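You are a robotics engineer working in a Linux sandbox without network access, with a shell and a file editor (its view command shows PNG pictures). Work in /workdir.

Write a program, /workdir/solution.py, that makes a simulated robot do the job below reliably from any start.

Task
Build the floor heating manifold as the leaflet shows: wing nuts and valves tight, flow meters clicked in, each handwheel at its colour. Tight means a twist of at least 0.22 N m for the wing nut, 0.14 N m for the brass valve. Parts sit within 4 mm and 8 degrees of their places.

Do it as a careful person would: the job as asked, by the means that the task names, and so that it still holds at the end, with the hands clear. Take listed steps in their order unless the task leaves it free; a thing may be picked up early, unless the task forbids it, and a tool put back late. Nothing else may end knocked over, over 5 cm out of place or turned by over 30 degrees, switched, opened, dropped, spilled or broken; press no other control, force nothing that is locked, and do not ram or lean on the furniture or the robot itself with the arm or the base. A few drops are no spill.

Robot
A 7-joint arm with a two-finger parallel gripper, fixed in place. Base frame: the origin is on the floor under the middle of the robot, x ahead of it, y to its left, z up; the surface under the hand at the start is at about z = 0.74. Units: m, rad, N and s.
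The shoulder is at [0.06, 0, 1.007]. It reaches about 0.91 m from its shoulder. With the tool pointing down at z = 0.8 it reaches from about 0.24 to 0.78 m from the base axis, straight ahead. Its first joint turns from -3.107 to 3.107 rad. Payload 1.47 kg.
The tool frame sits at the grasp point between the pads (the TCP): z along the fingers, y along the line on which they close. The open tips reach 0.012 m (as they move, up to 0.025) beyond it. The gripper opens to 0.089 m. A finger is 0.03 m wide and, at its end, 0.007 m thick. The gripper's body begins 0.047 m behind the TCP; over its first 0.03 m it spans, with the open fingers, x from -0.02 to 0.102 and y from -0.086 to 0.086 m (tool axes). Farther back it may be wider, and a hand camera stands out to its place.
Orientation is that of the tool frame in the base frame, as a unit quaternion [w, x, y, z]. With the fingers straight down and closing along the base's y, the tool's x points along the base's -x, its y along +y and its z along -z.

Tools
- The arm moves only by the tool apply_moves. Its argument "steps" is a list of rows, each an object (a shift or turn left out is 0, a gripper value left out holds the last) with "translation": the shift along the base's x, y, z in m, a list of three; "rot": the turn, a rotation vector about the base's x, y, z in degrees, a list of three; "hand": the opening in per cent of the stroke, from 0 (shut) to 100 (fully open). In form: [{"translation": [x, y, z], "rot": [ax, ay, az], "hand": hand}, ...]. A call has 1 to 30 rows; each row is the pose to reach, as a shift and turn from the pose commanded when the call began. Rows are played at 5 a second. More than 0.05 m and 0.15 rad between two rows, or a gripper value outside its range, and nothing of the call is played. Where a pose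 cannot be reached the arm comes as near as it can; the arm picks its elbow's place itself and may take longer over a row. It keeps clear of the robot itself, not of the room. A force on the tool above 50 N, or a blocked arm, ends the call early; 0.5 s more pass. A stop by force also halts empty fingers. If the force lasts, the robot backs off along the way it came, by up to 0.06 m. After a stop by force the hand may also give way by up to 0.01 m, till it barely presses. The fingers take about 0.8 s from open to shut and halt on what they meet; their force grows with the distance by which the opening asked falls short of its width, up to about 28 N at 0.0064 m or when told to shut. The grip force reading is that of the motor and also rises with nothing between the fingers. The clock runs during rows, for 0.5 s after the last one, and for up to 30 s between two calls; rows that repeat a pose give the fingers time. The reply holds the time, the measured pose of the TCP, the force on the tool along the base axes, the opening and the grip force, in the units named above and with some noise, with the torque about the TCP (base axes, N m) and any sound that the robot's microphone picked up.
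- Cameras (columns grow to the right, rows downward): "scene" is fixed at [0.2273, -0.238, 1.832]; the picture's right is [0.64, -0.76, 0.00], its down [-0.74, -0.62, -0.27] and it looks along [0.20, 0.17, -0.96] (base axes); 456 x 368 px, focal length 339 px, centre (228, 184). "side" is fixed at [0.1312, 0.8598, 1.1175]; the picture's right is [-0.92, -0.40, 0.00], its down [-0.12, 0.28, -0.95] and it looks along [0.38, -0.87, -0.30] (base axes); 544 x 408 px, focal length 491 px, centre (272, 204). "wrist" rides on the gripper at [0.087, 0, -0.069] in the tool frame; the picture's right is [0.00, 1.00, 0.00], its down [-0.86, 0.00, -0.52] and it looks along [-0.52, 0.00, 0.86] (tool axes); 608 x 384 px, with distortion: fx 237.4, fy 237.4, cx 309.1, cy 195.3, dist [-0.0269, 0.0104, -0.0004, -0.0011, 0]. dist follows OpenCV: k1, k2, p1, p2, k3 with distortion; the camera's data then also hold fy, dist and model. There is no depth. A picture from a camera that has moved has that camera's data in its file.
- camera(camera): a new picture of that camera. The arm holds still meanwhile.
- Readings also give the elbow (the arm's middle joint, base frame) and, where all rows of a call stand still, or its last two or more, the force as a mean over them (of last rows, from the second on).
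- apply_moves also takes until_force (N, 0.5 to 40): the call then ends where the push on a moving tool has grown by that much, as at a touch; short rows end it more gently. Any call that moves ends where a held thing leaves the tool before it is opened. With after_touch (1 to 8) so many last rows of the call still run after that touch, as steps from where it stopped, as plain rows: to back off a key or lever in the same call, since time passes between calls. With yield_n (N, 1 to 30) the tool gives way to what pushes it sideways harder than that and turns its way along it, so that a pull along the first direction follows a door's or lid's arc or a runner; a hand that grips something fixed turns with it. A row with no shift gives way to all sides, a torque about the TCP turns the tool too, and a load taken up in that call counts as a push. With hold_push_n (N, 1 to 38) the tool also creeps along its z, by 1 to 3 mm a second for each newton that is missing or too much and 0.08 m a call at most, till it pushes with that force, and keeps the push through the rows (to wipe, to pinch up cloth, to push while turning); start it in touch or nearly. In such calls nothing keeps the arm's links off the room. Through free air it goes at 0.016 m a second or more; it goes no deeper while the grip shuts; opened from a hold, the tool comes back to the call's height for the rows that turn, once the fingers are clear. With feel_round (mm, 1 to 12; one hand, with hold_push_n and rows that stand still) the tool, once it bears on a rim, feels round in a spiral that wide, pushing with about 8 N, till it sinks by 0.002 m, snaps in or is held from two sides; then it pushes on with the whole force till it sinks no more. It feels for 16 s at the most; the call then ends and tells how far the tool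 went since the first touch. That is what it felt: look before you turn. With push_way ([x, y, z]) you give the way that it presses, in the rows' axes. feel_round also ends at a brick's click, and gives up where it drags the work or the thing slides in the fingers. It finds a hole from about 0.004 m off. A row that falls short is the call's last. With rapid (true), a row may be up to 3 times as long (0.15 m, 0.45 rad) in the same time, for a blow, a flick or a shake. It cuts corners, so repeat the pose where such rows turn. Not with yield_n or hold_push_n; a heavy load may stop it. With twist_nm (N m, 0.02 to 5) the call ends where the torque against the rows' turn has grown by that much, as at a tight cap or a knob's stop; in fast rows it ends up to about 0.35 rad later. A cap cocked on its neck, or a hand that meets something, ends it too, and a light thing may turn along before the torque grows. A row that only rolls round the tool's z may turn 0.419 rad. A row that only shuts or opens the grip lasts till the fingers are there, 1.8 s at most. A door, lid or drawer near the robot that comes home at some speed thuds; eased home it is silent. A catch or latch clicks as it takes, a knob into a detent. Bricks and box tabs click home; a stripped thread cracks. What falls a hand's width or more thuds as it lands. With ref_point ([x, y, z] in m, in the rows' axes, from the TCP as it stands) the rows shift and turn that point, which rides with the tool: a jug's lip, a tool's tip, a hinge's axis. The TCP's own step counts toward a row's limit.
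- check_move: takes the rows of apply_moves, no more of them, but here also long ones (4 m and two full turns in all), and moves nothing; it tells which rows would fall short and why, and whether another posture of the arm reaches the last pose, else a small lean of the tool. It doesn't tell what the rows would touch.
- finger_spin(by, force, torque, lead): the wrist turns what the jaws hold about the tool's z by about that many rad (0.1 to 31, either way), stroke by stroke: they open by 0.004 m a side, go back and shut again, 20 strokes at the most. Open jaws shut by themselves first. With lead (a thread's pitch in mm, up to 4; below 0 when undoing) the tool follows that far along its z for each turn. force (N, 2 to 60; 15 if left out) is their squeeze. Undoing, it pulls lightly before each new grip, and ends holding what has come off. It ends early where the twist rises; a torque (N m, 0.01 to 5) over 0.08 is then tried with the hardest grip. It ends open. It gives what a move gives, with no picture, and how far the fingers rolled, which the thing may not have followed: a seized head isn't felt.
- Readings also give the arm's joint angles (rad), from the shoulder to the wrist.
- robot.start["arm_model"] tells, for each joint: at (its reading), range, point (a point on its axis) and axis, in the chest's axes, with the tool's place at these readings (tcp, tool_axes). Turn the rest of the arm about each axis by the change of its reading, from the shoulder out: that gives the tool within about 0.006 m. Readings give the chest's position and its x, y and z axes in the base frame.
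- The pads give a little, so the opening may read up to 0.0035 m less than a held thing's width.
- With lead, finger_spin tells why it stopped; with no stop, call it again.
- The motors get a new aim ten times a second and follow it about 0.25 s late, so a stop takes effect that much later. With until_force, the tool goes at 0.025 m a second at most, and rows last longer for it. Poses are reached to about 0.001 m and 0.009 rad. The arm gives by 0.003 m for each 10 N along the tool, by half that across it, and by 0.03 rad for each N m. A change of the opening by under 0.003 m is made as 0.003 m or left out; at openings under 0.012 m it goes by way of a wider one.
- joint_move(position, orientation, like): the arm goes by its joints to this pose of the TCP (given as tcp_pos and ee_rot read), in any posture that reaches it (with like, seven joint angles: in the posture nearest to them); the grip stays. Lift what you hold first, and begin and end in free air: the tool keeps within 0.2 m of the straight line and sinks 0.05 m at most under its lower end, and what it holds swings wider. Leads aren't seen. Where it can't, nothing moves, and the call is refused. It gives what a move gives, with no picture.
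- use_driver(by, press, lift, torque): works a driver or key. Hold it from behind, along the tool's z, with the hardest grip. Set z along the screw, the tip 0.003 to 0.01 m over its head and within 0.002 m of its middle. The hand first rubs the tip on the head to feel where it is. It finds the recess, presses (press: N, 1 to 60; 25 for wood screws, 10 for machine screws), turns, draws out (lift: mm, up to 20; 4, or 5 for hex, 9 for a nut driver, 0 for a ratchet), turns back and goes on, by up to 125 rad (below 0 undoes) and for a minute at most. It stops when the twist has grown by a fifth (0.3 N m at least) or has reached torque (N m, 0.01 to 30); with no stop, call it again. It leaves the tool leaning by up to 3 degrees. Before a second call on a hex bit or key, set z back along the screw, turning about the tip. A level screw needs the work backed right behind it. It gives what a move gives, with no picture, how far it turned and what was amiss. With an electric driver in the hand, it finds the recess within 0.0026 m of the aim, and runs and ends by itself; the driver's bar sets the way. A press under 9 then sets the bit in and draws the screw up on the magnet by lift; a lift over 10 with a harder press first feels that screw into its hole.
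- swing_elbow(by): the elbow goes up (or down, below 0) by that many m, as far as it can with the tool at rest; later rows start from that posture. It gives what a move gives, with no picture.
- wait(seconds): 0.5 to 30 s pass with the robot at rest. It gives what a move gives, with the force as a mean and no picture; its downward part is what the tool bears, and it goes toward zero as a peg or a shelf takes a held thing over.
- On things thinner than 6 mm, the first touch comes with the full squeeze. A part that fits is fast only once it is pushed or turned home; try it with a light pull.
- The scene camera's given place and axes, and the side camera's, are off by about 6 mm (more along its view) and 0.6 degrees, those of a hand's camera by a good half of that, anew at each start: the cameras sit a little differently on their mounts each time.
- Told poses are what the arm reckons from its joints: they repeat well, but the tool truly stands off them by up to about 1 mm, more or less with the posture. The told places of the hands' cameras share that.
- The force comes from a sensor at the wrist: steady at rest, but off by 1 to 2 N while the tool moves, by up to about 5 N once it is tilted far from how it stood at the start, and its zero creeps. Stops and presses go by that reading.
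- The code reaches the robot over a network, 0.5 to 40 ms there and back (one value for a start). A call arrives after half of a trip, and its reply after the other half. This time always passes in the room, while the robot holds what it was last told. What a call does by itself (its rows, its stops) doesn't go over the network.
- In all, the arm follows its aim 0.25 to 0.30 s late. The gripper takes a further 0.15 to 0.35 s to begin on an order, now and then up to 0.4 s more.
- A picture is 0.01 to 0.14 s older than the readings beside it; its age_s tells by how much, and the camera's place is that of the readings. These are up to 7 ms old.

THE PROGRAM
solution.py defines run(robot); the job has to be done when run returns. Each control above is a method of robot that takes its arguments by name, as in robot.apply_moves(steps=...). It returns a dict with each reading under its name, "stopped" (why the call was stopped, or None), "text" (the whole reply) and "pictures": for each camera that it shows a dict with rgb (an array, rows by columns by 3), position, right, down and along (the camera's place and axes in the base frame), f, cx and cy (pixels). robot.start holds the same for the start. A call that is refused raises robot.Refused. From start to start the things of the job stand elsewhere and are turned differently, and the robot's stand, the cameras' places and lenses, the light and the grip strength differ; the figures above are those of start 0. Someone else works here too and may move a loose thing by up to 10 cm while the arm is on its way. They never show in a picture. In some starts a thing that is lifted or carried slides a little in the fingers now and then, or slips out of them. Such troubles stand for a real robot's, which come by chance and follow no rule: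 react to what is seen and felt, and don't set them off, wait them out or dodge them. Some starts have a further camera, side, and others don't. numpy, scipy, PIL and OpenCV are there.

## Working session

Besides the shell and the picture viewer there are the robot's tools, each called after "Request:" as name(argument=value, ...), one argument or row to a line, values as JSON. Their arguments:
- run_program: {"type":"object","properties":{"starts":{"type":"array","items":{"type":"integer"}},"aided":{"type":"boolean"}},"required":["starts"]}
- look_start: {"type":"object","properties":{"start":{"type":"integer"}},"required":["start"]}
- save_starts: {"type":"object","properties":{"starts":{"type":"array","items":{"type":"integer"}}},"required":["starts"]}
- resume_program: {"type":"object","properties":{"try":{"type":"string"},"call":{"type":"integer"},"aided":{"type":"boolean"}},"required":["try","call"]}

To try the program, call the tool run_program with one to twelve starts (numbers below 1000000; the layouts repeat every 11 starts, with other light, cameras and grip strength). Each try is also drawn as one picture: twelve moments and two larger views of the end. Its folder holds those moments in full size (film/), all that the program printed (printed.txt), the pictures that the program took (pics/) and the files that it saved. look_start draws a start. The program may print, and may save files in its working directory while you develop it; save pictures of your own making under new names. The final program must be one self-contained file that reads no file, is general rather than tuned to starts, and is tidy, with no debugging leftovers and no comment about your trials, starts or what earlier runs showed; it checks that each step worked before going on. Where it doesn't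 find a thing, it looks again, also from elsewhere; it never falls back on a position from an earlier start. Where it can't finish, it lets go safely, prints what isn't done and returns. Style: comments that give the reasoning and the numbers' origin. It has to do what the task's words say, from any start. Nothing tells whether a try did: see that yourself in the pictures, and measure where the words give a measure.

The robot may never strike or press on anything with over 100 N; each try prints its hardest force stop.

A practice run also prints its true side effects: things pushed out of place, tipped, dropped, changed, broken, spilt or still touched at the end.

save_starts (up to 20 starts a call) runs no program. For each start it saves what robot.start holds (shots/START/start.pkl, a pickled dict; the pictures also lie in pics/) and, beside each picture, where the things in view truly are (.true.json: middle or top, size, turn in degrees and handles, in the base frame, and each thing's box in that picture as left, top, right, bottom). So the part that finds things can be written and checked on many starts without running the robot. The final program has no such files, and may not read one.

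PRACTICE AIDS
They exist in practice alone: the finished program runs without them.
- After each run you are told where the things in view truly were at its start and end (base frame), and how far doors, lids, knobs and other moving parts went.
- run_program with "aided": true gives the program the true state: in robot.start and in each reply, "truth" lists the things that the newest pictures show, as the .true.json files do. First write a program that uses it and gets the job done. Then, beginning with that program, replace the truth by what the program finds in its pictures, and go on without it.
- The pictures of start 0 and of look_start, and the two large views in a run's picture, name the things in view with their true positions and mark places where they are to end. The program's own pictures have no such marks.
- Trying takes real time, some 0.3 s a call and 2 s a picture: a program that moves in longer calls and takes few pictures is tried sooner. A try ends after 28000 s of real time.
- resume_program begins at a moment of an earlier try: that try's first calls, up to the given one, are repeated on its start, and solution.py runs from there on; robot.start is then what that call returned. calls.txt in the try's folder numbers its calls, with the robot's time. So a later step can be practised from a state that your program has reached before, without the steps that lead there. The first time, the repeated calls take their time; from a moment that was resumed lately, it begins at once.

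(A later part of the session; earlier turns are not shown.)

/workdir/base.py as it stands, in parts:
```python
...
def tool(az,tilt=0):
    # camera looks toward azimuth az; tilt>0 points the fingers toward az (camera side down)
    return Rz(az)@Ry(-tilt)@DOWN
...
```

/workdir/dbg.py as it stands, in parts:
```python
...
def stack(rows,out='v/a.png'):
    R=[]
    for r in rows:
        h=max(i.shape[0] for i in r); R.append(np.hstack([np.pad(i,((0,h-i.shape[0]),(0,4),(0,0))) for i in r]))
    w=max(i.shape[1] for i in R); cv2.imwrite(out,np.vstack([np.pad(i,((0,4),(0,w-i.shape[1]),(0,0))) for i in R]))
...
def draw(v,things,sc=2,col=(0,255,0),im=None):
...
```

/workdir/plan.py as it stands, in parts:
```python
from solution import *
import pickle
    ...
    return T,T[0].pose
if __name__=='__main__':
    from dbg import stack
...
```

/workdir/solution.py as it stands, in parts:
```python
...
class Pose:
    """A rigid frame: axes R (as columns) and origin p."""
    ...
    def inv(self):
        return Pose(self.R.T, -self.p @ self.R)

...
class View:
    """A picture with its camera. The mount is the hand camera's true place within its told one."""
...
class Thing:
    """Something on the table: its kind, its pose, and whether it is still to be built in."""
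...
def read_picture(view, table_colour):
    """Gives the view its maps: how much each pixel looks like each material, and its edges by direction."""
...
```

```bash
cd /workdir && cut -c1-200 runs/013_start0/log.txt | sed -n '18,330p' | grep -v "reach<travel\|swing<travel" | head -250
```

```text
  #18 pic 9 look<_look<gaze
   REFUSED joint_move it found no way there; nothing moved
  #24 pic 10 look<_look<gaze
  #26 pic 11 look<_look<gaze
  #28 pic 12 look<_look<gaze
update missing {}; rack [324.4 54.7 8.0] tilt 0 1.01; red bar [-353.3 1.1 22.5] tilt 0 0.73; blue bar [-249.3 31.8 22.5] tilt 0 0.79; strap [-58.9 -190.5 7.0] tilt 0 1.06; strap [339.3 -211.1 7.0] til
take_stock board [474.8 40.4 740.3] -89.79 mount [0.6 0.7 -8.1] colours ('yellow', 'green', 'orange', 'purple') (20.5s)
best red bar [-353.3 1.1 22.5] tilt 0 cost 0.1 w 34.0 open 48.0 builds True -> [0.0 52.0 51.0] (0.0s)
  #29 t56 fingers<pick<install  [140.3 85.3 255.7] q7 0.01 F [-0.5 0.1 0.1] Tz 0.02 o 47.7  
  #32 pic 13 look<_look<confirm
confirm red bar [-353.7 1.7 22.5] tilt 0 True score 0.82 seen 0.86 (0.1s)
best red bar [-353.7 1.7 22.5] tilt 0 cost 0.1 w 34.0 open 48.0 builds True -> [0.0 52.0 51.0] (0.0s)
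  #33 t61 reach<pick<install  [-358.9 10.5 76.1] q7 0.89 F [-0.4 0.2 0.3] Tz 0.01 o 47.7  
  #34 t62 reach<pick<install  [-357.5 9.6 75.7] q7 0.88 F [-0.4 0.2 0.4] Tz 0.01 o 47.7  
  #35 t64 reach<pick<install {'until_force': 6} [-358.0 10.7 41.1] q7 0.89 F [-0.5 0.2 0.5] Tz 0.01 o 47.7  
  #36 t66 fingers<pick<install  [-357.9 10.6 41.2] q7 0.89 F [-0.4 0.1 0.5] Tz 0.05 o 33.9  
  #37 pic 14 look<_look<pick
     truth in tool [-0.3 -0.8 0.8] tilt 0 believed 0
  #38 t68 pick<install<build  [-358.2 10.5 65.5] q7 0.90 F [-0.3 -0.1 -5.3] Tz 0.01 o 33.9  
  #42 t73 reach<fasten<install  [0.2 52.1 88.7] q7 1.65 F [-0.3 -0.1 -5.5] Tz 0.01 o 33.9  
  #43 pic 15 look<_look<fasten
     truth in tool [-1.4 -1.4 0.3] tilt 0 believed 0
  #44 t76 lower<fasten<install {'until_force': 9} [0.1 51.4 73.1] q7 1.65 F [-0.7 -0.1 -4.9] Tz -0.06 o 33.9 STOP 
  #45 t77 fingers<release<fasten  [0.1 51.9 73.2] q7 1.65 F [-0.3 0.0 0.4] Tz 0.01 o 45.6  
  #46 t79 reach<release<fasten  [-0.0 52.1 123.0] q7 1.65 F [-0.3 0.3 0.2] Tz 0.01 o 45.6  
  #47 pic 16 look<_look<fasten
install DONE red bar [-8.2 46.2 54.0] tilt 0 t=79 (0.4s)
best blue bar [-249.3 31.8 22.5] tilt 0 cost 0.1 w 34.0 open 48.0 builds True -> [0.0 -52.0 51.0] (0.0s)
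  #48 t81 fingers<pick<install  [0.1 52.1 122.9] q7 1.65 F [-0.5 0.2 0.2] Tz 0.00 o 48.9  
  #52 pic 17 look<_look<confirm
confirm blue bar [-249.5 32.3 22.5] tilt 0 True score 0.91 seen 0.85 (0.1s)
best blue bar [-249.5 32.3 22.5] tilt 0 cost 0.1 w 34.0 open 48.0 builds True -> [0.0 -52.0 51.0] (0.0s)
  #53 t86 reach<pick<install  [-255.5 40.2 75.9] q7 0.53 F [-0.4 -0.1 0.5] Tz 0.01 o 48.9  
  #54 t89 reach<pick<install {'until_force': 6} [-255.5 39.9 41.2] q7 0.52 F [-0.6 0.0 0.5] Tz 0.02 o 48.9  
  #55 t90 reach<pick<install {'until_force': 6} [-255.2 40.4 40.2] q7 0.54 F [-0.4 0.3 0.5] Tz 0.00 o 48.9  
  #56 t91 reach<pick<install {'until_force': 6} [-255.4 40.7 41.3] q7 0.53 F [-0.5 -0.1 0.5] Tz 0.01 o 48.9  
  #57 t92 reach<pick<install {'until_force': 6} [-254.8 39.8 41.3] q7 0.53 F [-0.5 0.1 0.7] Tz 0.01 o 48.9  
  #58 t93 fingers<pick<install  [-254.9 39.7 41.2] q7 0.53 F [-0.6 0.2 0.6] Tz 0.08 o 33.9  
  #59 pic 18 look<_look<pick
     truth in tool [-0.2 -0.1 -0.2] tilt 0 believed 0
  #60 t95 pick<install<build  [-254.6 39.3 65.9] q7 0.54 F [-0.3 0.3 -5.3] Tz 0.01 o 33.9  
  #64 t101 reach<fasten<install  [-0.5 -52.1 88.5] q7 1.68 F [-0.4 0.0 -5.3] Tz 0.01 o 33.9  
  #65 pic 19 look<_look<fasten
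     truth in tool [-0.9 -0.6 0.0] tilt 0 believed 0
  #66 t104 lower<fasten<install {'until_force': 9} [0.0 -52.1 73.4] q7 1.68 F [-0.6 0.1 -5.1] Tz 0.02 o 33.9 STOP 
  #67 t105 fingers<release<fasten  [-0.4 -51.3 73.2] q7 1.68 F [-0.3 0.0 0.2] Tz 0.01 o 45.6  
  #68 t107 reach<release<fasten  [-0.4 -51.5 123.4] q7 1.68 F [-0.4 0.1 0.2] Tz 0.02 o 45.6  
  #69 pic 20 look<_look<fasten
install DONE blue bar [-7.5 -57.3 54.0] tilt 0 t=107 (0.4s)
best strap [339.3 -211.1 7.0] tilt 0 cost 0.0 w 22.0 open 36.0 builds True -> [-125.0 0.0 68.0] (0.0s)
  #70 t108 fingers<pick<install  [-0.4 -51.4 123.5] q7 1.68 F [-0.3 0.0 0.3] Tz 0.02 o 35.7  
  #74 pic 21 look<_look<confirm
confirm strap [337.3 -211.1 7.0] tilt 0 True score 1.13 seen 1.00 (0.1s)
best strap [337.3 -211.1 7.0] tilt 0 cost 0.0 w 22.0 open 36.0 builds True -> [-125.0 0.0 68.0] (0.0s)
  #75 t114 reach<pick<install  [337.1 -210.8 65.6] q7 0.33 F [-0.4 0.1 0.3] Tz 0.02 o 35.7  
  #76 t116 reach<pick<install {'until_force': 6} [337.5 -210.8 38.0] q7 0.33 F [-0.2 0.1 0.3] Tz 0.01 o 35.7 STOP 
  #77 t118 let_go<install<build  [337.3 -210.9 67.8] q7 0.34 F [-0.5 -0.1 0.3] Tz 0.01 o 35.7  
  #78 t119 fingers<search<install  [337.4 -210.9 67.7] q7 0.34 F [-0.6 0.0 0.3] Tz 0.01 o 88.8  
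   REFUSED joint_move it found no way there; nothing moved
  #84 pic 22 look<_look<gaze
  #86 pic 23 look<_look<gaze
  #88 pic 24 look<_look<gaze
update missing {}; rack [323.7 53.9 8.0] tilt 0 1.01; strap [-58.9 -190.5 7.0] tilt 0 1.06; yellow wheel [412.2 -44.2 11.0] tilt 0 1.05; green wheel [210.3 -132.8 11.0] tilt 0 0.97; orange wheel [491.
best strap [417.3 -210.6 7.0] tilt 0 cost 0.0 w 22.0 open 36.0 builds True -> [-125.0 0.0 68.0] (0.0s)
  #89 t137 fingers<pick<install  [361.8 -227.1 177.9] q7 1.36 F [-0.3 0.3 0.3] Tz 0.01 o 35.7  
  #92 pic 25 look<_look<confirm
confirm strap [416.5 -210.9 7.0] tilt 0 True score 1.15 seen 1.00 (0.1s)
best strap [416.5 -210.9 7.0] tilt 0 cost 0.0 w 22.0 open 36.0 builds True -> [-125.0 0.0 68.0] (0.0s)
  #93 t141 reach<pick<install  [415.9 -211.1 65.9] q7 0.18 F [-0.6 0.1 0.3] Tz 0.01 o 35.7  
  #94 t144 reach<pick<install {'until_force': 6} [417.1 -211.0 30.4] q7 0.16 F [-0.4 0.1 0.5] Tz 0.01 o 35.7  
  #95 t144 reach<pick<install {'until_force': 6} [416.1 -210.5 30.2] q7 0.16 F [-0.2 -0.2 0.3] Tz 0.02 o 35.7  
  #96 t146 reach<pick<install {'until_force': 6} [416.8 -211.3 30.2] q7 0.16 F [-0.4 0.0 0.2] Tz 0.01 o 35.7  
  #97 t146 reach<pick<install {'until_force': 6} [416.1 -210.8 30.5] q7 0.17 F [-0.5 -0.1 0.0] Tz 0.01 o 35.7  
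  #98 t148 fingers<pick<install  [416.2 -210.8 30.6] q7 0.17 F [-0.3 -0.2 0.0] Tz 0.01 o 21.9  
  #99 pic 26 look<_look<pick
     truth in tool [1.1 -0.2 0.3] tilt 0 believed 1
  #100 t150 pick<install<build  [416.2 -210.5 55.9] q7 0.18 F [-0.2 0.2 -0.9] Tz 0.00 o 21.9  
  #104 t157 reach<fasten<install  [-123.8 -0.0 107.5] q7 0.37 F [-0.4 0.1 -0.9] Tz 0.02 o 21.9  
  #105 t158 reach<fasten<install  [-125.4 0.3 107.9] q7 0.38 F [-0.2 0.1 -1.0] Tz 0.01 o 21.9  
  #106 t159 reach<fasten<install  [-125.5 -1.3 107.4] q7 0.38 F [-0.1 0.2 -0.9] Tz 0.01 o 21.9  
  #107 t160 reach<fasten<install  [-124.3 1.0 107.7] q7 0.37 F [-0.2 0.3 -1.1] Tz 0.01 o 21.9  
  #108 pic 27 look<_look<fasten
     truth in tool [1.5 -0.3 0.4] tilt 1 believed 0
  #109 t162 lower<fasten<install {'until_force': 9} [-124.6 0.5 104.2] q7 0.37 F [-1.7 -0.3 0.6] Tz 0.02 o 21.9 STOP 
  #110 t163 fasten<install<build  [-124.4 0.7 107.8] q7 0.37 F [-0.4 -0.1 -1.1] Tz 0.00 o 21.9  
  #111 t164 reach<fasten<install  [-125.9 0.7 107.9] q7 0.38 F [0.0 0.0 -1.0] Tz 0.01 o 21.9  
  #112 t165 reach<fasten<install  [-124.3 0.6 107.2] q7 0.38 F [-0.3 0.1 -1.1] Tz 0.02 o 21.9  
  #113 t166 reach<fasten<install  [-125.7 0.8 107.6] q7 0.38 F [-0.2 0.2 -1.2] Tz 0.02 o 21.9  
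  #114 t167 reach<fasten<install  [-125.6 0.8 107.7] q7 0.38 F [-0.4 0.0 -1.0] Tz 0.02 o 21.9  
  #115 pic 28 look<_look<fasten
     truth in tool [1.7 0.0 0.4] tilt 1 believed 0
  #116 t169 lower<fasten<install {'until_force': 9} [-125.0 1.7 104.4] q7 0.38 F [-0.7 0.1 0.7] Tz 0.01 o 21.9 STOP 
  #117 t170 fasten<install<build  [-125.1 1.5 106.9] q7 0.38 F [-0.3 -0.1 -1.1] Tz 0.01 o 21.9  
  #118 t171 reach<fasten<install  [-126.5 0.1 108.2] q7 0.37 F [-0.1 -0.2 -1.3] Tz 0.02 o 21.9  
  #119 t172 reach<fasten<install  [-126.5 0.2 107.9] q7 0.38 F [-0.3 0.0 -1.1] Tz 0.01 o 21.9  
  #120 t173 reach<fasten<install  [-126.0 -0.5 107.3] q7 0.38 F [-0.2 0.1 -1.1] Tz 0.01 o 21.9  
  #121 t174 reach<fasten<install  [-126.6 0.2 107.8] q7 0.38 F [-0.2 0.3 -1.3] Tz 0.00 o 21.9  
  #122 pic 29 look<_look<fasten
     truth in tool [1.3 0.0 0.5] tilt 1 believed 0
  #123 t176 lower<fasten<install {'until_force': 9} [-125.9 0.1 103.6] q7 0.38 F [-1.6 -0.1 -0.3] Tz 0.01 o 21.9 STOP 
  #124 t177 fasten<install<build  [-126.3 1.0 108.1] q7 0.38 F [-0.3 0.0 -1.2] Tz 0.01 o 21.9  
  #125 t178 reach<fasten<install  [-125.7 -1.5 107.5] q7 0.39 F [-0.4 0.2 -1.2] Tz 0.01 o 21.9  
  #126 t179 reach<fasten<install  [-125.7 -1.4 107.7] q7 0.38 F [-0.4 0.3 -1.1] Tz 0.01 o 21.9  
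  #127 t180 reach<fasten<install  [-125.7 -1.3 107.5] q7 0.39 F [-0.3 0.1 -1.2] Tz 0.00 o 21.9  
  #128 pic 30 look<_look<fasten
     truth in tool [1.7 0.1 0.2] tilt 0 believed 0
  #129 t183 lower<fasten<install {'until_force': 9} [-125.7 -0.5 90.5] q7 0.39 F [-0.1 -0.1 0.1] Tz 0.00 o 21.9 STOP 
  #130 t184 fingers<release<fasten  [-125.7 -0.7 90.3] q7 0.38 F [-0.2 -0.3 0.2] Tz 0.00 o 34.5  
  #131 t186 reach<release<fasten  [-126.0 -0.5 140.8] q7 0.38 F [-0.1 0.3 0.0] Tz 0.00 o 34.5  
  #132 pic 31 look<_look<fasten
install DONE strap [-125.7 -0.2 66.0] tilt 0 t=186 (2.7s)
best strap [-58.9 -190.5 7.0] tilt 0 cost 0.5 w 22.0 open 36.0 builds True -> [125.0 0.0 68.0] (0.1s)
  #133 t187 fingers<pick<install  [-126.0 -0.6 140.5] q7 0.38 F [-0.2 0.2 0.1] Tz 0.00 o 34.5  
  #136 pic 32 look<_look<confirm
confirm strap [-59.9 -190.4 7.0] tilt 0 True score 1.18 seen 1.00 (0.1s)
best strap [-59.9 -190.4 7.0] tilt 0 cost 0.4 w 22.0 open 36.0 builds True -> [125.0 0.0 68.0] (0.1s)
  #137 t191 reach<pick<install  [-68.9 -187.1 65.0] q7 -0.63 F [-0.2 0.2 0.0] Tz 0.01 o 34.5  
  #138 t194 reach<pick<install {'until_force': 6} [-63.4 -190.3 30.0] q7 -0.59 F [-0.4 0.1 -0.1] Tz 0.01 o 34.5  
  #139 t195 reach<pick<install {'until_force': 6} [-63.3 -188.7 30.3] q7 -0.61 F [-0.3 0.3 0.2] Tz 0.01 o 34.5  
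  #140 t196 reach<pick<install {'until_force': 6} [-62.6 -189.3 30.3] q7 -0.61 F [-0.3 0.4 0.2] Tz 0.00 o 34.5  
  #141 t197 fingers<pick<install  [-62.6 -189.4 30.3] q7 -0.61 F [-0.3 0.3 0.1] Tz 0.00 o 21.9  
  #142 pic 33 look<_look<pick
     truth in tool [-0.3 0.8 0.3] tilt 0 believed 0
  #143 t199 pick<install<build  [-62.3 -189.6 54.9] q7 -0.65 F [-0.4 0.3 -1.2] Tz 0.01 o 21.9  
  #147 t206 reach<fasten<install  [124.0 3.0 107.9] q7 -0.17 F [-0.4 0.2 -1.1] Tz 0.00 o 21.9  
  #148 t206 reach<fasten<install  [125.4 2.7 107.4] q7 -0.17 F [-0.4 0.2 -1.2] Tz 0.00 o 21.9  
  #149 t208 reach<fasten<install  [125.5 2.5 107.0] q7 -0.18 F [-0.5 0.3 -1.1] Tz 0.01 o 21.9  
  #150 t208 reach<fasten<install  [124.6 3.4 107.5] q7 -0.17 F [-0.6 0.3 -1.0] Tz 0.01 o 21.9  
  #151 pic 34 look<_look<fasten
     truth in tool [0.5 0.7 0.4] tilt 0 believed 0
  #152 t212 lower<fasten<install {'until_force': 9} [124.4 3.1 90.2] q7 -0.16 F [-1.1 0.2 0.6] Tz 0.00 o 21.9 STOP 
  #153 t213 fingers<release<fasten  [124.4 3.1 90.2] q7 -0.16 F [-0.4 -0.1 -0.1] Tz 0.00 o 34.5  
  #154 t215 reach<release<fasten  [124.4 11.2 139.8] q7 -0.16 F [-0.3 0.2 -0.2] Tz 0.02 o 34.5  
  #155 pic 35 look<_look<fasten
install DONE strap [124.4 0.2 66.0] tilt 0 t=215 (0.6s)
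best nut [337.6 -129.2 8.0] tilt 90 cost 12.5 w 42.0 open 56.0 builds False -> [-300.0 0.0 1.7] (0.3s)
  #156 t216 fingers<pick<install  [124.5 11.1 139.5] q7 -0.16 F [-0.2 0.2 -0.1] Tz 0.01 o 56.4  
  #159 pic 36 look<_look<confirm
confirm nut [337.4 -128.9 8.0] tilt 90 True score 0.93 seen 1.00 (0.1s)
best nut [337.4 -128.9 8.0] tilt 90 cost 12.5 w 42.0 open 56.0 builds False -> [-300.0 0.0 1.7] (0.2s)
  #160 t221 reach<pick<install  [351.5 -131.4 62.0] q7 0.72 F [-0.3 0.0 -0.2] Tz 0.01 o 56.4  
  #161 t223 reach<pick<install {'until_force': 6} [346.1 -130.5 28.5] q7 0.68 F [-0.4 -0.3 0.0] Tz 0.01 o 56.4  
  #162 t224 reach<pick<install {'until_force': 6} [346.1 -130.7 27.4] q7 0.68 F [-0.3 -0.4 0.0] Tz 0.01 o 56.4  
  #163 t225 reach<pick<install {'until_force': 6} [345.4 -129.5 28.6] q7 0.69 F [-0.5 0.1 -0.2] Tz 0.00 o 56.4  
  #164 t226 reach<pick<install {'until_force': 6} [345.8 -130.8 27.5] q7 0.68 F [-0.4 0.1 -0.1] Tz 0.00 o 56.4  
  #165 t228 fingers<pick<install  [345.6 -130.8 27.5] q7 0.68 F [-0.3 0.1 -0.2] Tz 0.01 o 41.7  
  #166 pic 37 look<_look<pick
     truth in tool [1.5 -0.6 0.0] tilt 90 believed 90
  #167 t230 pick<install<build  [345.2 -131.1 52.5] q7 0.70 F [-0.2 0.0 -0.3] Tz 0.01 o 41.7  
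  #171 pic 38 look<_look<put_down
     truth in tool [1.1 0.2 0.7] tilt 12 believed 12
  #172 t242 put_down<install<build {'until_force': 3} [-311.4 -9.8 23.7] q7 2.54 F [-0.3 0.1 0.4] Tz 0.03 o 41.7 STOP 
  #173 t243 fingers<release<put_down  [-311.4 -9.8 23.7] q7 2.54 F [-0.2 -0.1 -0.1] Tz 0.04 o 55.5  
  #174 t245 reach<release<put_down  [-344.1 -36.5 45.3] q7 2.50 F [-0.3 -0.1 0.1] Tz 0.05 o 55.5  
best nut [-299.7 -0.2 10.5] tilt 0 cost 0.1 w 16.0 open 30.0 builds True -> [-125.0 0.0 74.0] (0.0s)
  #175 t246 fingers<pick<install  [-343.3 -35.6 45.3] q7 2.50 F [-0.4 -0.1 0.1] Tz 0.06 o 29.7  
  #179 pic 39 look<_look<confirm
confirm nut [-299.4 -0.8 10.5] tilt 0 True score 0.68 seen 1.00 (0.1s)
best nut [-299.4 -0.8 10.5] tilt 0 cost 0.1 w 16.0 open 30.0 builds True -> [-125.0 0.0 74.0] (0.0s)
  #180 t254 reach<pick<install  [-299.6 -0.7 62.0] q7 0.00 F [-0.3 0.1 0.0] Tz 0.01 o 29.7  
  #181 t256 reach<pick<install {'until_force': 6} [-298.7 -0.7 27.4] q7 0.02 F [-0.3 0.2 0.1] Tz 0.01 o 29.7  
  #182 t257 reach<pick<install {'until_force': 6} [-300.1 -0.7 27.1] q7 0.01 F [-0.7 -0.1 -0.1] Tz 0.01 o 29.7  
  #183 t258 reach<pick<install {'until_force': 6} [-298.7 -1.3 27.1] q7 0.02 F [-0.3 -0.2 0.1] Tz 0.00 o 29.7  
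  #184 t259 reach<pick<install {'until_force': 6} [-299.4 -0.5 27.2] q7 0.02 F [-0.4 -0.2 0.0] Tz 0.00 o 29.7  
  #185 t261 fingers<pick<install  [-299.3 -0.5 27.2] q7 0.01 F [-0.4 -0.1 -0.1] Tz 0.01 o 15.6  
  #186 pic 40 look<_look<pick
     truth in tool [1.0 0.4 -0.2] tilt 0 believed 0
  #187 t263 pick<install<build  [-299.5 -0.5 52.0] q7 0.01 F [-0.4 -0.1 -0.3] Tz 0.00 o 15.6  
  #191 t269 reach<fasten<install  [-124.8 0.4 113.7] q7 -2.24 F [-0.7 0.0 -0.2] Tz 0.01 o 15.6  
  #192 t270 reach<fasten<install  [-125.8 -0.2 112.9] q7 -2.23 F [-0.5 0.0 0.0] Tz 0.01 o 15.6  
  #193 t271 reach<fasten<install  [-125.3 0.2 113.4] q7 -2.24 F [-0.4 0.0 -0.2] Tz 0.01 o 15.6  
  #194 t272 reach<fasten<install  [-124.5 -0.6 113.4] q7 -2.24 F [-0.5 0.0 -0.1] Tz 0.01 o 15.6  
  #195 pic 41 look<_look<fasten
     truth in tool [-1.4 -0.2 -0.0] tilt 1 believed 0
  #196 t274 start_thread<fasten<install {'until_force': 2} [-124.8 -0.4 108.6] q7 -2.24 F [-0.8 0.2 0.2] Tz 0.01 o 15.6 STOP 
  #197 t278 start_thread<fasten<install {'hold_push_n': 4} [-124.9 -0.1 107.6] q7 2.59 F [-2.0 -0.4 4.9] Tz 0.05 o 15.6  
  #198 t280 start_thread<fasten<install {'until_force': 8} [-124.9 -0.1 107.7] q7 2.59 F [2.7 1.7 -6.2] Tz -0.02 o 15.6  
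  #199 t283 start_thread<fasten<install  [-125.0 -0.2 108.6] q7 -2.07 F [2.9 0.9 -6.1] Tz -0.03 o 15.6  
  #200 t284 fasten<install<build  [-125.0 -0.2 108.6] q7 -2.07 F [6.9 2.3 -14.4] Tz -0.02 o 15.6  
  #201 t285 reach<fasten<install  [-125.3 -0.7 111.0] q7 -2.23 F [6.4 3.7 -18.5] Tz 0.05 o 15.6  
  #202 t286 reach<fasten<install  [-125.1 -0.6 111.6] q7 -2.23 F [2.9 2.8 -18.3] Tz 0.06 o 15.6  
  #203 t287 reach<fasten<install  [-125.2 -0.9 112.0] q7 -2.23 F [0.4 2.6 -18.6] Tz 0.05 o 15.6  
  #204 t288 reach<fasten<install  [-125.0 -0.3 114.2] q7 -2.23 F [-5.4 0.8 -16.5] Tz 0.05 o 15.3  
  #205 pic 42 look<_look<fasten
     truth in tool [-1.0 0.3 5.8] tilt 0 believed 0
  #206 t289 start_thread<fasten<install {'until_force': 2} [-125.0 -0.3 114.2] q7 -2.23 F [-1.3 0.1 -1.1] Tz 0.02 o 15.3 STOP 
  #207 t293 start_thread<fasten<install {'hold_push_n': 4} [-125.0 -0.4 113.2] q7 2.60 F [-2.4 -1.1 4.1] Tz 0.05 o 15.3  
  #208 t295 start_thread<fasten<install {'until_force': 8} [-125.0 -0.4 113.2] q7 2.59 F [2.5 0.9 -6.6] Tz 0.01 o 15.3  
  #209 t298 start_thread<fasten<install  [-125.4 -0.4 114.5] q7 -2.09 F [-0.4 -0.7 -6.0] Tz 0.02 o 14.7  
  #210 t299 fasten<install<build  [-125.4 -0.4 114.5] q7 -2.09 F [-0.8 -0.7 -3.6] Tz 0.04 o 14.7  
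  #211 t300 reach<fasten<install  [-125.2 -0.6 114.5] q7 -2.23 F [-4.2 -1.7 1.3] Tz -0.02 o 14.7  
  #212 t301 reach<fasten<install  [-125.3 -0.6 114.4] q7 -2.23 F [-8.8 -4.5 5.6] Tz -0.03 o 14.7  
  #213 t302 reach<fasten<install  [-125.3 -0.5 114.4] q7 -2.22 F [-12.1 -6.4 8.9] Tz 0.03 o 14.7  
  #214 t303 reach<fasten<install  [-125.3 -0.5 114.4] q7 -2.23 F [-13.3 -8.7 11.2] Tz -0.04 o 14.7  
  #215 pic 43 look<_look<fasten
     truth in tool [-1.2 0.0 6.0] tilt 0 believed 0
  #216 t304 start_thread<fasten<install {'until_force': 2} [-125.2 -0.6 114.4] q7 -2.23 F [-2.0 -0.6 0.0] Tz 0.00 o 14.7 STOP 
  #217 t308 start_thread<fasten<install {'hold_push_n': 4} [-124.7 -0.6 113.2] q7 2.58 F [-3.3 -3.6 2.4] Tz 0.05 o 14.7  
  #218 t310 start_thread<fasten<install {'until_force': 8} [-124.7 -0.6 113.2] q7 2.58 F [-1.7 -1.5 -1.4] Tz 0.01 o 14.7 STOP 
  #219 t310 tighten<fasten<install  [-124.7 -0.6 113.2] q7 2.58 F [-1.0 -0.5 -0.7] Tz 0.01 o 14.7  
  #220 t312 fingers<tighten<fasten  [-124.7 -0.6 113.2] q7 2.58 F [-0.5 0.0 -0.1] Tz 0.02 o 51.9  
  #221 t314 tighten<fasten<install  [-124.9 -0.4 113.4] q7 -0.56 F [-0.6 -0.1 -0.2] Tz 0.02 o 51.9  
  #222 t316 fingers<tighten<fasten  [-124.9 -0.4 113.4] q7 -0.56 F [-0.8 -0.1 0.0] Tz 0.02 o 14.7  
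  #223 t319 tighten<fasten<install {'twist_nm': 0.25} [-125.1 -0.4 112.8] q7 2.59 F [-0.6 0.0 0.4] Tz 0.01 o 14.7  
  #224 t320 tighten<fasten<install  [-125.1 -0.4 112.8] q7 2.59 F [-0.6 -0.1 0.0] Tz -0.02 o 14.7  
  #225 t321 fingers<tighten<fasten  [-125.1 -0.4 112.8] q7 2.59 F [-0.7 -0.4 0.1] Tz 0.02 o 51.9  
  #226 t324 tighten<fasten<install  [-124.4 -0.2 112.5] q7 -0.56 F [-0.2 -0.2 -0.1] Tz 0.01 o 51.9  
  #227 t325 fingers<tighten<fasten  [-124.5 -0.4 112.4] q7 -0.56 F [-1.3 0.3 -0.2] Tz 0.01 o 14.7  
  #228 t328 tighten<fasten<install {'twist_nm': 0.25} [-125.1 -0.1 111.7] q7 2.59 F [1.9 1.5 0.0] Tz 0.04 o 14.7  
  #229 t329 tighten<fasten<install  [-125.1 -0.1 111.7] q7 2.59 F [1.9 1.5 0.0] Tz 0.04 o 14.7  
  #230 t330 fingers<tighten<fasten  [-124.5 -0.7 112.0] q7 2.58 F [-0.4 -0.2 -0.1] Tz 0.01 o 51.9  
  #231 t333 tighten<fasten<install  [-124.9 -0.6 112.2] q7 -0.55 F [-0.6 -0.3 -0.4] Tz 0.01 o 51.9  
  #232 t334 fingers<tighten<fasten  [-124.6 -0.4 112.2] q7 -0.55 F [-0.2 -0.4 -0.2] Tz -0.02 o 14.7  
  #233 t337 tighten<fasten<install {'twist_nm': 0.25} [-125.3 -0.2 111.4] q7 2.59 F [2.0 1.4 -0.1] Tz 0.05 o 14.7  
  #234 t338 tighten<fasten<install  [-125.3 -0.2 111.4] q7 2.60 F [1.9 1.4 -0.1] Tz 0.03 o 14.7  
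  #235 t339 fingers<tighten<fasten  [-125.1 -0.6 111.8] q7 2.59 F [-0.2 -0.3 -0.2] Tz 0.00 o 51.9  
  #236 t342 tighten<fasten<install  [-124.3 -0.3 111.5] q7 -0.56 F [-0.5 -0.3 -0.1] Tz 0.01 o 51.9  
  #237 t344 fingers<tighten<fasten  [-124.4 -0.7 111.4] q7 -0.56 F [-1.4 0.4 -0.1] Tz -0.02 o 14.7  
  #238 t346 tighten<fasten<install {'twist_nm': 0.25} [-125.4 0.1 110.8] q7 2.60 F [1.7 1.7 0.2] Tz 0.04 o 14.7  
  #239 t347 tighten<fasten<install  [-125.4 0.1 110.8] q7 2.60 F [1.5 1.7 0.1] Tz 0.04 o 14.7  
  #240 t348 fingers<tighten<fasten  [-124.6 -0.8 110.8] q7 2.59 F [-0.7 -0.4 -0.2] Tz 0.01 o 51.9  
  #241 t351 tighten<fasten<install  [-124.5 -1.2 111.1] q7 -0.55 F [-0.8 -0.4 -0.1] Tz 0.01 o 51.9  
  #242 t353 fingers<tighten<fasten  [-125.0 -0.3 111.3] q7 -0.55 F [1.9 0.7 0.0] Tz -0.02 o 14.7  
  #243 t355 tighten<fasten<install {'twist_nm': 0.25} [-124.8 -0.1 113.9] q7 2.59 F [-3.3 -0.9 8.1] Tz 0.05 o 3.9  
  #244 t356 tighten<fasten<install  [-124.8 -0.1 113.9] q7 2.59 F [-3.4 -0.9 8.2] Tz 0.05 o 3.9  
  #245 t358 fingers<tighten<fasten  [-124.6 -0.4 113.7] q7 2.59 F [-0.6 -0.4 -0.2] Tz 0.02 o 51.3  
  #246 t360 tighten<fasten<install  [-124.4 -0.4 110.3] q7 -0.55 F [-0.6 -0.1 -0.1] Tz 0.01 o 51.3  
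  #247 t362 fingers<tighten<fasten  [-124.5 -0.6 110.3] q7 -0.55 F [-1.3 0.3 -0.1] Tz 0.02 o 15.6  
  #248 t365 tighten<fasten<install {'twist_nm': 0.25} [-125.5 -0.1 109.6] q7 2.59 F [0.4 2.2 0.0] Tz 0.05 o 15.6  
  #249 t366 tighten<fasten<install  [-125.5 -0.1 109.6] q7 2.59 F [0.4 2.1 0.0] Tz 0.04 o 15.6  
  #250 t367 fingers<tighten<fasten  [-124.7 -0.7 109.4] q7 2.59 F [-0.7 -0.2 -0.1] Tz 0.01 o 51.6  
  #251 t370 tighten<fasten<install  [-125.0 -0.2 109.6] q7 -0.54 F [-0.7 -0.4 0.0] Tz 0.02 o 51.6  
  #252 t371 fingers<tighten<fasten  [-124.7 -0.5 109.5] q7 -0.54 F [-0.7 -0.2 -0.2] Tz 0.02 o 15.6  
  #253 t374 tighten<fasten<install {'twist_nm': 0.25} [-125.1 -0.2 109.0] q7 2.59 F [1.3 1.5 0.1] Tz 0.04 o 15.6  
  #254 t375 tighten<fasten<install  [-125.1 -0.2 109.0] q7 2.59 F [1.2 1.3 0.0] Tz 0.04 o 15.6  
  #255 t377 fingers<tighten<fasten  [-124.5 -1.0 108.4] q7 2.58 F [-0.4 -0.4 -0.1] Tz 0.02 o 51.6  
  #256 t379 tighten<fasten<install  [-124.9 -1.2 108.8] q7 -0.55 F [-0.8 -0.5 0.0] Tz 0.01 o 51.6  
  #257 t381 fingers<tighten<fasten  [-124.6 -0.8 108.8] q7 -0.55 F [-0.8 -0.6 0.0] Tz 0.01 o 15.6  
  #258 t383 tighten<fasten<install {'twist_nm': 0.25} [-125.3 0.3 108.3] q7 2.59 F [1.0 1.9 0.1] Tz 0.04 o 15.6  
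  #259 t384 tighten<fasten<install  [-125.3 0.3 108.3] q7 2.59 F [1.0 1.8 0.1] Tz 0.04 o 15.6  
  #260 t386 fingers<tighten<fasten  [-124.5 -0.5 108.3] q7 2.58 F [-0.7 -0.6 0.1] Tz 0.01 o 51.6  
  #261 t388 tighten<fasten<install  [-125.1 -0.6 108.3] q7 -0.54 F [-0.8 -0.4 0.1] Tz 0.02 o 51.6  
  #262 t390 fingers<tighten<fasten  [-124.8 -0.4 108.3] q7 -0.54 F [0.2 -1.2 -0.1] Tz 0.01 o 15.6  
  #263 t392 tighten<fasten<install {'twist_nm': 0.25} [-125.1 -0.1 107.9] q7 2.59 F [1.5 0.9 0.2] Tz 0.04 o 15.6  
  #264 t393 tighten<fasten<install  [-125.1 -0.1 107.9] q7 2.59 F [1.3 0.8 0.2] Tz 0.04 o 15.6  
  #265 t395 fingers<tighten<fasten  [-124.2 -0.8 107.8] q7 2.59 F [-0.5 -0.6 0.0] Tz 0.01 o 51.6  
  #266 t397 tighten<fasten<install  [-124.7 -0.9 108.0] q7 -0.54 F [-0.6 -0.6 -0.1] Tz 0.01 o 51.6  
  #267 t399 fingers<tighten<fasten  [-125.2 -0.1 111.0] q7 -0.54 F [-1.3 -1.3 4.7] Tz 0.01 o 3.9  
  #268 t402 tighten<fasten<install {'twist_nm': 0.25} [-124.7 -0.4 110.4] q7 2.59 F [-3.1 -1.4 6.3] Tz 0.04 o 3.9  
  #269 t403 tighten<fasten<install  [-124.7 -0.4 110.4] q7 2.59 F [-3.1 -1.3 6.1] Tz 0.05 o 3.9  
```

```bash
cd /workdir && cut -c1-150 runs/013_start0/log.txt | tail -52 | sed 's/<install<build//; s/<install//'; ls runs/013_start0/pics | tail -5; grep -n "^  #7[5-7] " runs/013_start0/log.txt
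```

```text
  #269 t403 tighten<fasten  [-124.7 -0.4 110.4] q7 2.59 F [-3.1 -1.3 6.1] Tz 0.05 o 3.9  
  #270 t405 fingers<tighten<fasten  [-124.6 -0.5 110.3] q7 2.59 F [-0.6 -0.6 0.1] Tz 0.01 o 51.6  
  #271 t407 tighten<fasten  [-125.3 -0.8 107.1] q7 -0.54 F [-0.5 -0.6 0.2] Tz 0.01 o 51.6  
  #272 t409 fingers<tighten<fasten  [-125.0 -0.4 107.0] q7 -0.54 F [0.6 -1.1 0.1] Tz 0.00 o 15.6  
  #273 t411 tighten<fasten {'twist_nm': 0.25} [-124.9 -0.3 106.7] q7 1.69 F [-0.4 -0.8 0.5] Tz -0.10 o 15.6 STOP stopped in row 8: the torque 
  #274 t412 tighten<fasten  [-124.9 -0.4 106.7] q7 1.69 F [-1.3 -1.9 0.8] Tz -0.05 o 15.6  
  #275 t413 fingers<release<fasten  [-125.1 -0.4 106.7] q7 1.69 F [-0.7 -0.6 0.1] Tz 0.01 o 27.6  
  #276 t415 reach<release<fasten  [-125.8 -0.5 156.9] q7 1.68 F [-0.5 -0.5 0.0] Tz 0.01 o 27.6  
  #277 pic 44 look<_look<fasten
install DONE nut [-124.8 -0.4 84.5] tilt 0 t=415 (1.8s)
best nut [116.3 -145.5 8.0] tilt 90 cost 21.3 w 21.0 open 35.0 builds False -> [-300.0 0.0 8.0] (0.9s)
  #278 t418 fingers<pick  [-125.7 -0.5 156.5] q7 1.68 F [-0.5 -0.6 0.2] Tz 0.02 o 34.5  
  #279 t420 swing<travel<pick  [116.7 -145.7 110.3] q7 2.61 F [-0.1 -0.9 0.0] Tz 0.01 o 34.5  
  #280 t420 reach<travel<pick  [115.3 -145.4 83.0] q7 2.62 F [-0.5 -0.3 0.3] Tz 0.02 o 34.5  
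  #281 pic 45 look<_look<confirm
confirm nut [116.8 -144.8 8.0] tilt 90 True score 1.01 seen 1.00 (0.1s)
best nut [116.8 -144.8 8.0] tilt 90 cost 21.2 w 21.0 open 35.0 builds False -> [-300.0 0.0 8.0] (0.8s)
  #282 t422 reach<pick  [117.7 -144.4 62.7] q7 2.60 F [-0.5 -0.5 0.1] Tz 0.02 o 34.5  
  #283 t425 reach<pick {'until_force': 6} [116.7 -145.1 28.4] q7 2.59 F [-0.4 -0.7 0.2] Tz 0.02 o 34.5  
  #284 t426 reach<pick {'until_force': 6} [116.7 -145.1 28.4] q7 2.61 F [-0.7 -0.8 0.2] Tz 0.01 o 34.5  
  #285 t427 reach<pick {'until_force': 6} [117.0 -144.4 27.4] q7 2.61 F [-0.5 -0.6 0.1] Tz 0.02 o 34.5  
  #286 t428 reach<pick {'until_force': 6} [116.9 -144.4 27.3] q7 2.61 F [-0.4 -0.6 0.3] Tz 0.01 o 34.5  
  #287 t429 fingers<pick  [116.9 -144.7 28.2] q7 2.59 F [-0.5 -0.6 0.4] Tz 0.01 o 20.7  
  #288 pic 46 look<_look<pick
     truth in tool [0.4 0.0 0.3] tilt 90 believed 90
  #289 t431 pick  [117.0 -145.1 53.0] q7 2.60 F [-0.5 -0.6 -0.1] Tz 0.01 o 20.7  
  #290 t432 reach<travel<put_down  [117.1 -145.1 140.3] q7 2.59 F [-0.3 -0.4 -0.3] Tz 0.01 o 20.7  
  #291 t436 swing<travel<put_down  [-292.4 7.0 140.3] q7 -0.01 F [-0.5 -0.6 -0.4] Tz 0.01 o 20.7  
  #292 t437 reach<travel<put_down  [-290.6 6.4 53.0] q7 -0.02 F [-0.7 -0.6 -0.3] Tz 0.01 o 20.7  
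  #293 pic 47 look<_look<put_down
     truth in tool [1.4 1.2 0.1] tilt 90 believed 90
  #294 t442 put_down {'until_force': 3} [-291.3 6.7 28.2] q7 -0.02 F [-0.7 -0.9 0.3] Tz 0.02 o 20.7 STOP 
  #295 t444 fingers<release<put_down  [-291.3 6.7 28.2] q7 -0.02 F [-0.6 -0.7 0.2] Tz 0.02 o 35.1  
  #296 t445 reach<release<put_down  [-291.7 6.8 78.4] q7 -0.02 F [-0.6 -0.7 0.1] Tz 0.01 o 35.1  
best nut [-291.3 6.8 8.0] tilt 90 cost 12.6 w 42.0 open 56.0 builds False -> [-300.0 0.0 1.7] (0.2s)
  #297 t447 fingers<pick  [-290.9 6.0 78.5] q7 -0.02 F [-0.1 -0.9 0.4] Tz 0.01 o 56.1  
  #298 t448 reach<travel<pick  [-291.3 6.6 109.5] q7 -0.02 F [-0.5 -0.6 0.1] Tz 0.01 o 56.1  
  #299 t450 swing<travel<pick  [-277.3 18.1 109.8] q7 1.31 F [-0.4 -0.7 0.1] Tz 0.00 o 56.1  
  #300 t452 reach<travel<pick  [-277.0 18.6 82.4] q7 1.30 F [-0.7 -0.5 0.3] Tz -0.01 o 56.1  
  #301 pic 48 look<_look<confirm
confirm nut [-290.7 5.1 8.0] tilt 90 True score 0.73 seen 1.00 (0.1s)
best nut [-290.7 5.1 8.0] tilt 90 cost 12.6 w 42.0 open 56.0 builds False -> [-300.0 0.0 1.7] (0.2s)
  #302 t453 reach<pick  [-282.2 16.9 62.1] q7 1.12 F [-0.7 -0.6 0.0] Tz -0.01 o 56.1  
  #303 t455 reach<pick {'until_force': 6} [-284.4 11.5 27.6] q7 1.12 F [-0.5 -0.8 0.1] Tz 0.00 o 56.1  
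  #304 t456 reach<pick {'until_force': 6} [-286.0 11.4 28.8] q7 1.12 F [-0.6 -0.7 0.3] Tz 0.00 o 56.1  
  #305 t457 reach<pick {'until_force': 6} [-285.3 11.9 27.8] q7 1.12 F [-0.5 -0.6 0.0] Tz -0.01 o 56.1  
  #306 t459 fingers<pick  [-284.5 14.2 31.1] q7 1.12 F [0.7 -2.7 5.7] Tz -0.01 o 15.9  
  #307 t461 let_go {'until_force': 10} [-285.9 11.6 52.4] q7 1.13 F [-0.6 -0.6 -0.1] Tz -0.01 o 15.6  
  #308 t462 reach<travel<put_down  [-285.3 11.9 140.5] q7 1.17 F [-0.6 -0.5 0.1] Tz -0.01 o 15.6  
  #309 t466 swing<travel<put_down  [-316.7 -13.8 140.5] q7 -1.33 F [-0.4 -0.7 -0.2] Tz 0.03 o 15.6  
  #310 t467 reach<travel<put_down  [-316.3 -13.0 55.8] q7 -1.28 F [0.2 -0.7 -0.2] Tz 0.02 o 15.6  
install TROUBLE it is not in the fingers as it should be
330_wrist.png
335_wrist.json
335_wrist.png
344_wrist.json
344_wrist.png
93:  #75 t114 reach<pick<install  [337.1 -210.8 65.6] q7 0.33 F [-0.4 0.1 0.3] Tz 0.02 o 35.7  
94:  #76 t116 reach<pick<install {'until_force': 6} [337.5 -210.8 38.0] q7 0.33 F [-0.2 0.1 0.3] Tz 0.01 o 35.7 STOP 
95:  #77 t118 let_go<install<build  [337.3 -210.9 67.8] q7 0.34 F [-0.5 -0.1 0.3] Tz 0.01 o 35.7  
```

```bash
cd /workdir && export OMP_NUM_THREADS=1 OPENBLAS_NUM_THREADS=1; ls runs/013_start0/pics/*.png | xargs -n1 basename | tr '\n' ' '; cat > rv.py <<'E'
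from solution import *
import pickle,glob,sys
from dbg import stack,draw,crop
def load(run):
    run=glob.glob(f'runs/{run}*')[0]; V=pickle.load(open(run+'/views.pkl','rb')); P=sorted(glob.glob(run+'/pics/*_wrist.png'),key=lambda p:int(p.split('/')[-1].split('_')[0]))
    P=P[-len(V):]
    for d,p in zip(V,P): d['file']=p
    return {d['pic']:d for d in V}
def view(d,read=True):
    v=View.__new__(View); v.rgb=cv2.imread(d['file'])[...,::-1].astype('f4'); v.camera=Pose(*d['camera']); v.tool=Pose(*d['tool']); v.opening=d['opening']; v.f=d['f']; v.centre=d['centre']; v.dist=d['dist']
    T=[];h=None
    for k,R,p,l,held in d['things']:
        t=Thing(k,Pose(R,p),l); T.append(t)
        if held: h=t; t.pose=v.tool@Pose(*d['grasp'][:2]).inv()
    if read and d['colour'] is not None: read_picture(v,d['colour'])
    return v,T,h
if __name__=='__main__':
    D=load(sys.argv[1]); ims=[]; zoom=sys.argv[2]=='z'
    for n in sys.argv[3:]:
        v,T,h=view(D[int(n)],False)
        im=draw(v,[t for t in T if t.kind not in('leaflet',)],3 if zoom else 1 if len(sys.argv)>7 else 2)
        if zoom: im=im[450:1050,612:1212]
        im=np.ascontiguousarray(im); cv2.putText(im,n+' '+D[int(n)]['who'],(5,20),0,0.7,(0,0,255),2); ims.append(im)
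    c=3 if zoom or len(ims)>4 else 2
    stack([ims[i:i+c] for i in range(0,len(ims),c)])
E
cat src/[a-z]_*.py > /tmp/solution.py; cp /tmp/solution.py sol_plain.py; sed -i 's/^from solution import/from sol_plain import/' rv.py dbg.py plan.py; cat > mk.sh <<'E'
#!/bin/bash
cd /workdir; cat src/[a-z]_*.py > sol_plain.py; cat src/[a-z]_*.py "$@" > solution.py
E
python3 rv.py 013 z 39 41 44 46 47 48
```

```text
000_scene.png 000_side.png 000_wrist.png 002_wrist.png 005_wrist.png 007_wrist.png 009_wrist.png 012_wrist.png 015_wrist.png 017_wrist.png 020_wrist.png 022_wrist.png 030_wrist.png 032_wrist.png 035_wrist.png 040_wrist.png 046_wrist.png 054_wrist.png 059_wrist.png 065_wrist.png 073_wrist.png 080_wrist.png 085_wrist.png 091_wrist.png 104_wrist.png 107_wrist.png 109_wrist.png 114_wrist.png 122_wrist.png 132_wrist.png 140_wrist.png 148_wrist.png 154_wrist.png 159_wrist.png 163_wrist.png 170_wrist.png 180_wrist.png 184_wrist.png 189_wrist.png 197_wrist.png 202_wrist.png 211_wrist.png 219_wrist.png 229_wrist.png 240_wrist.png 251_wrist.png 318_wrist.png 323_wrist.png 330_wrist.png 335_wrist.png 344_wrist.png 
```

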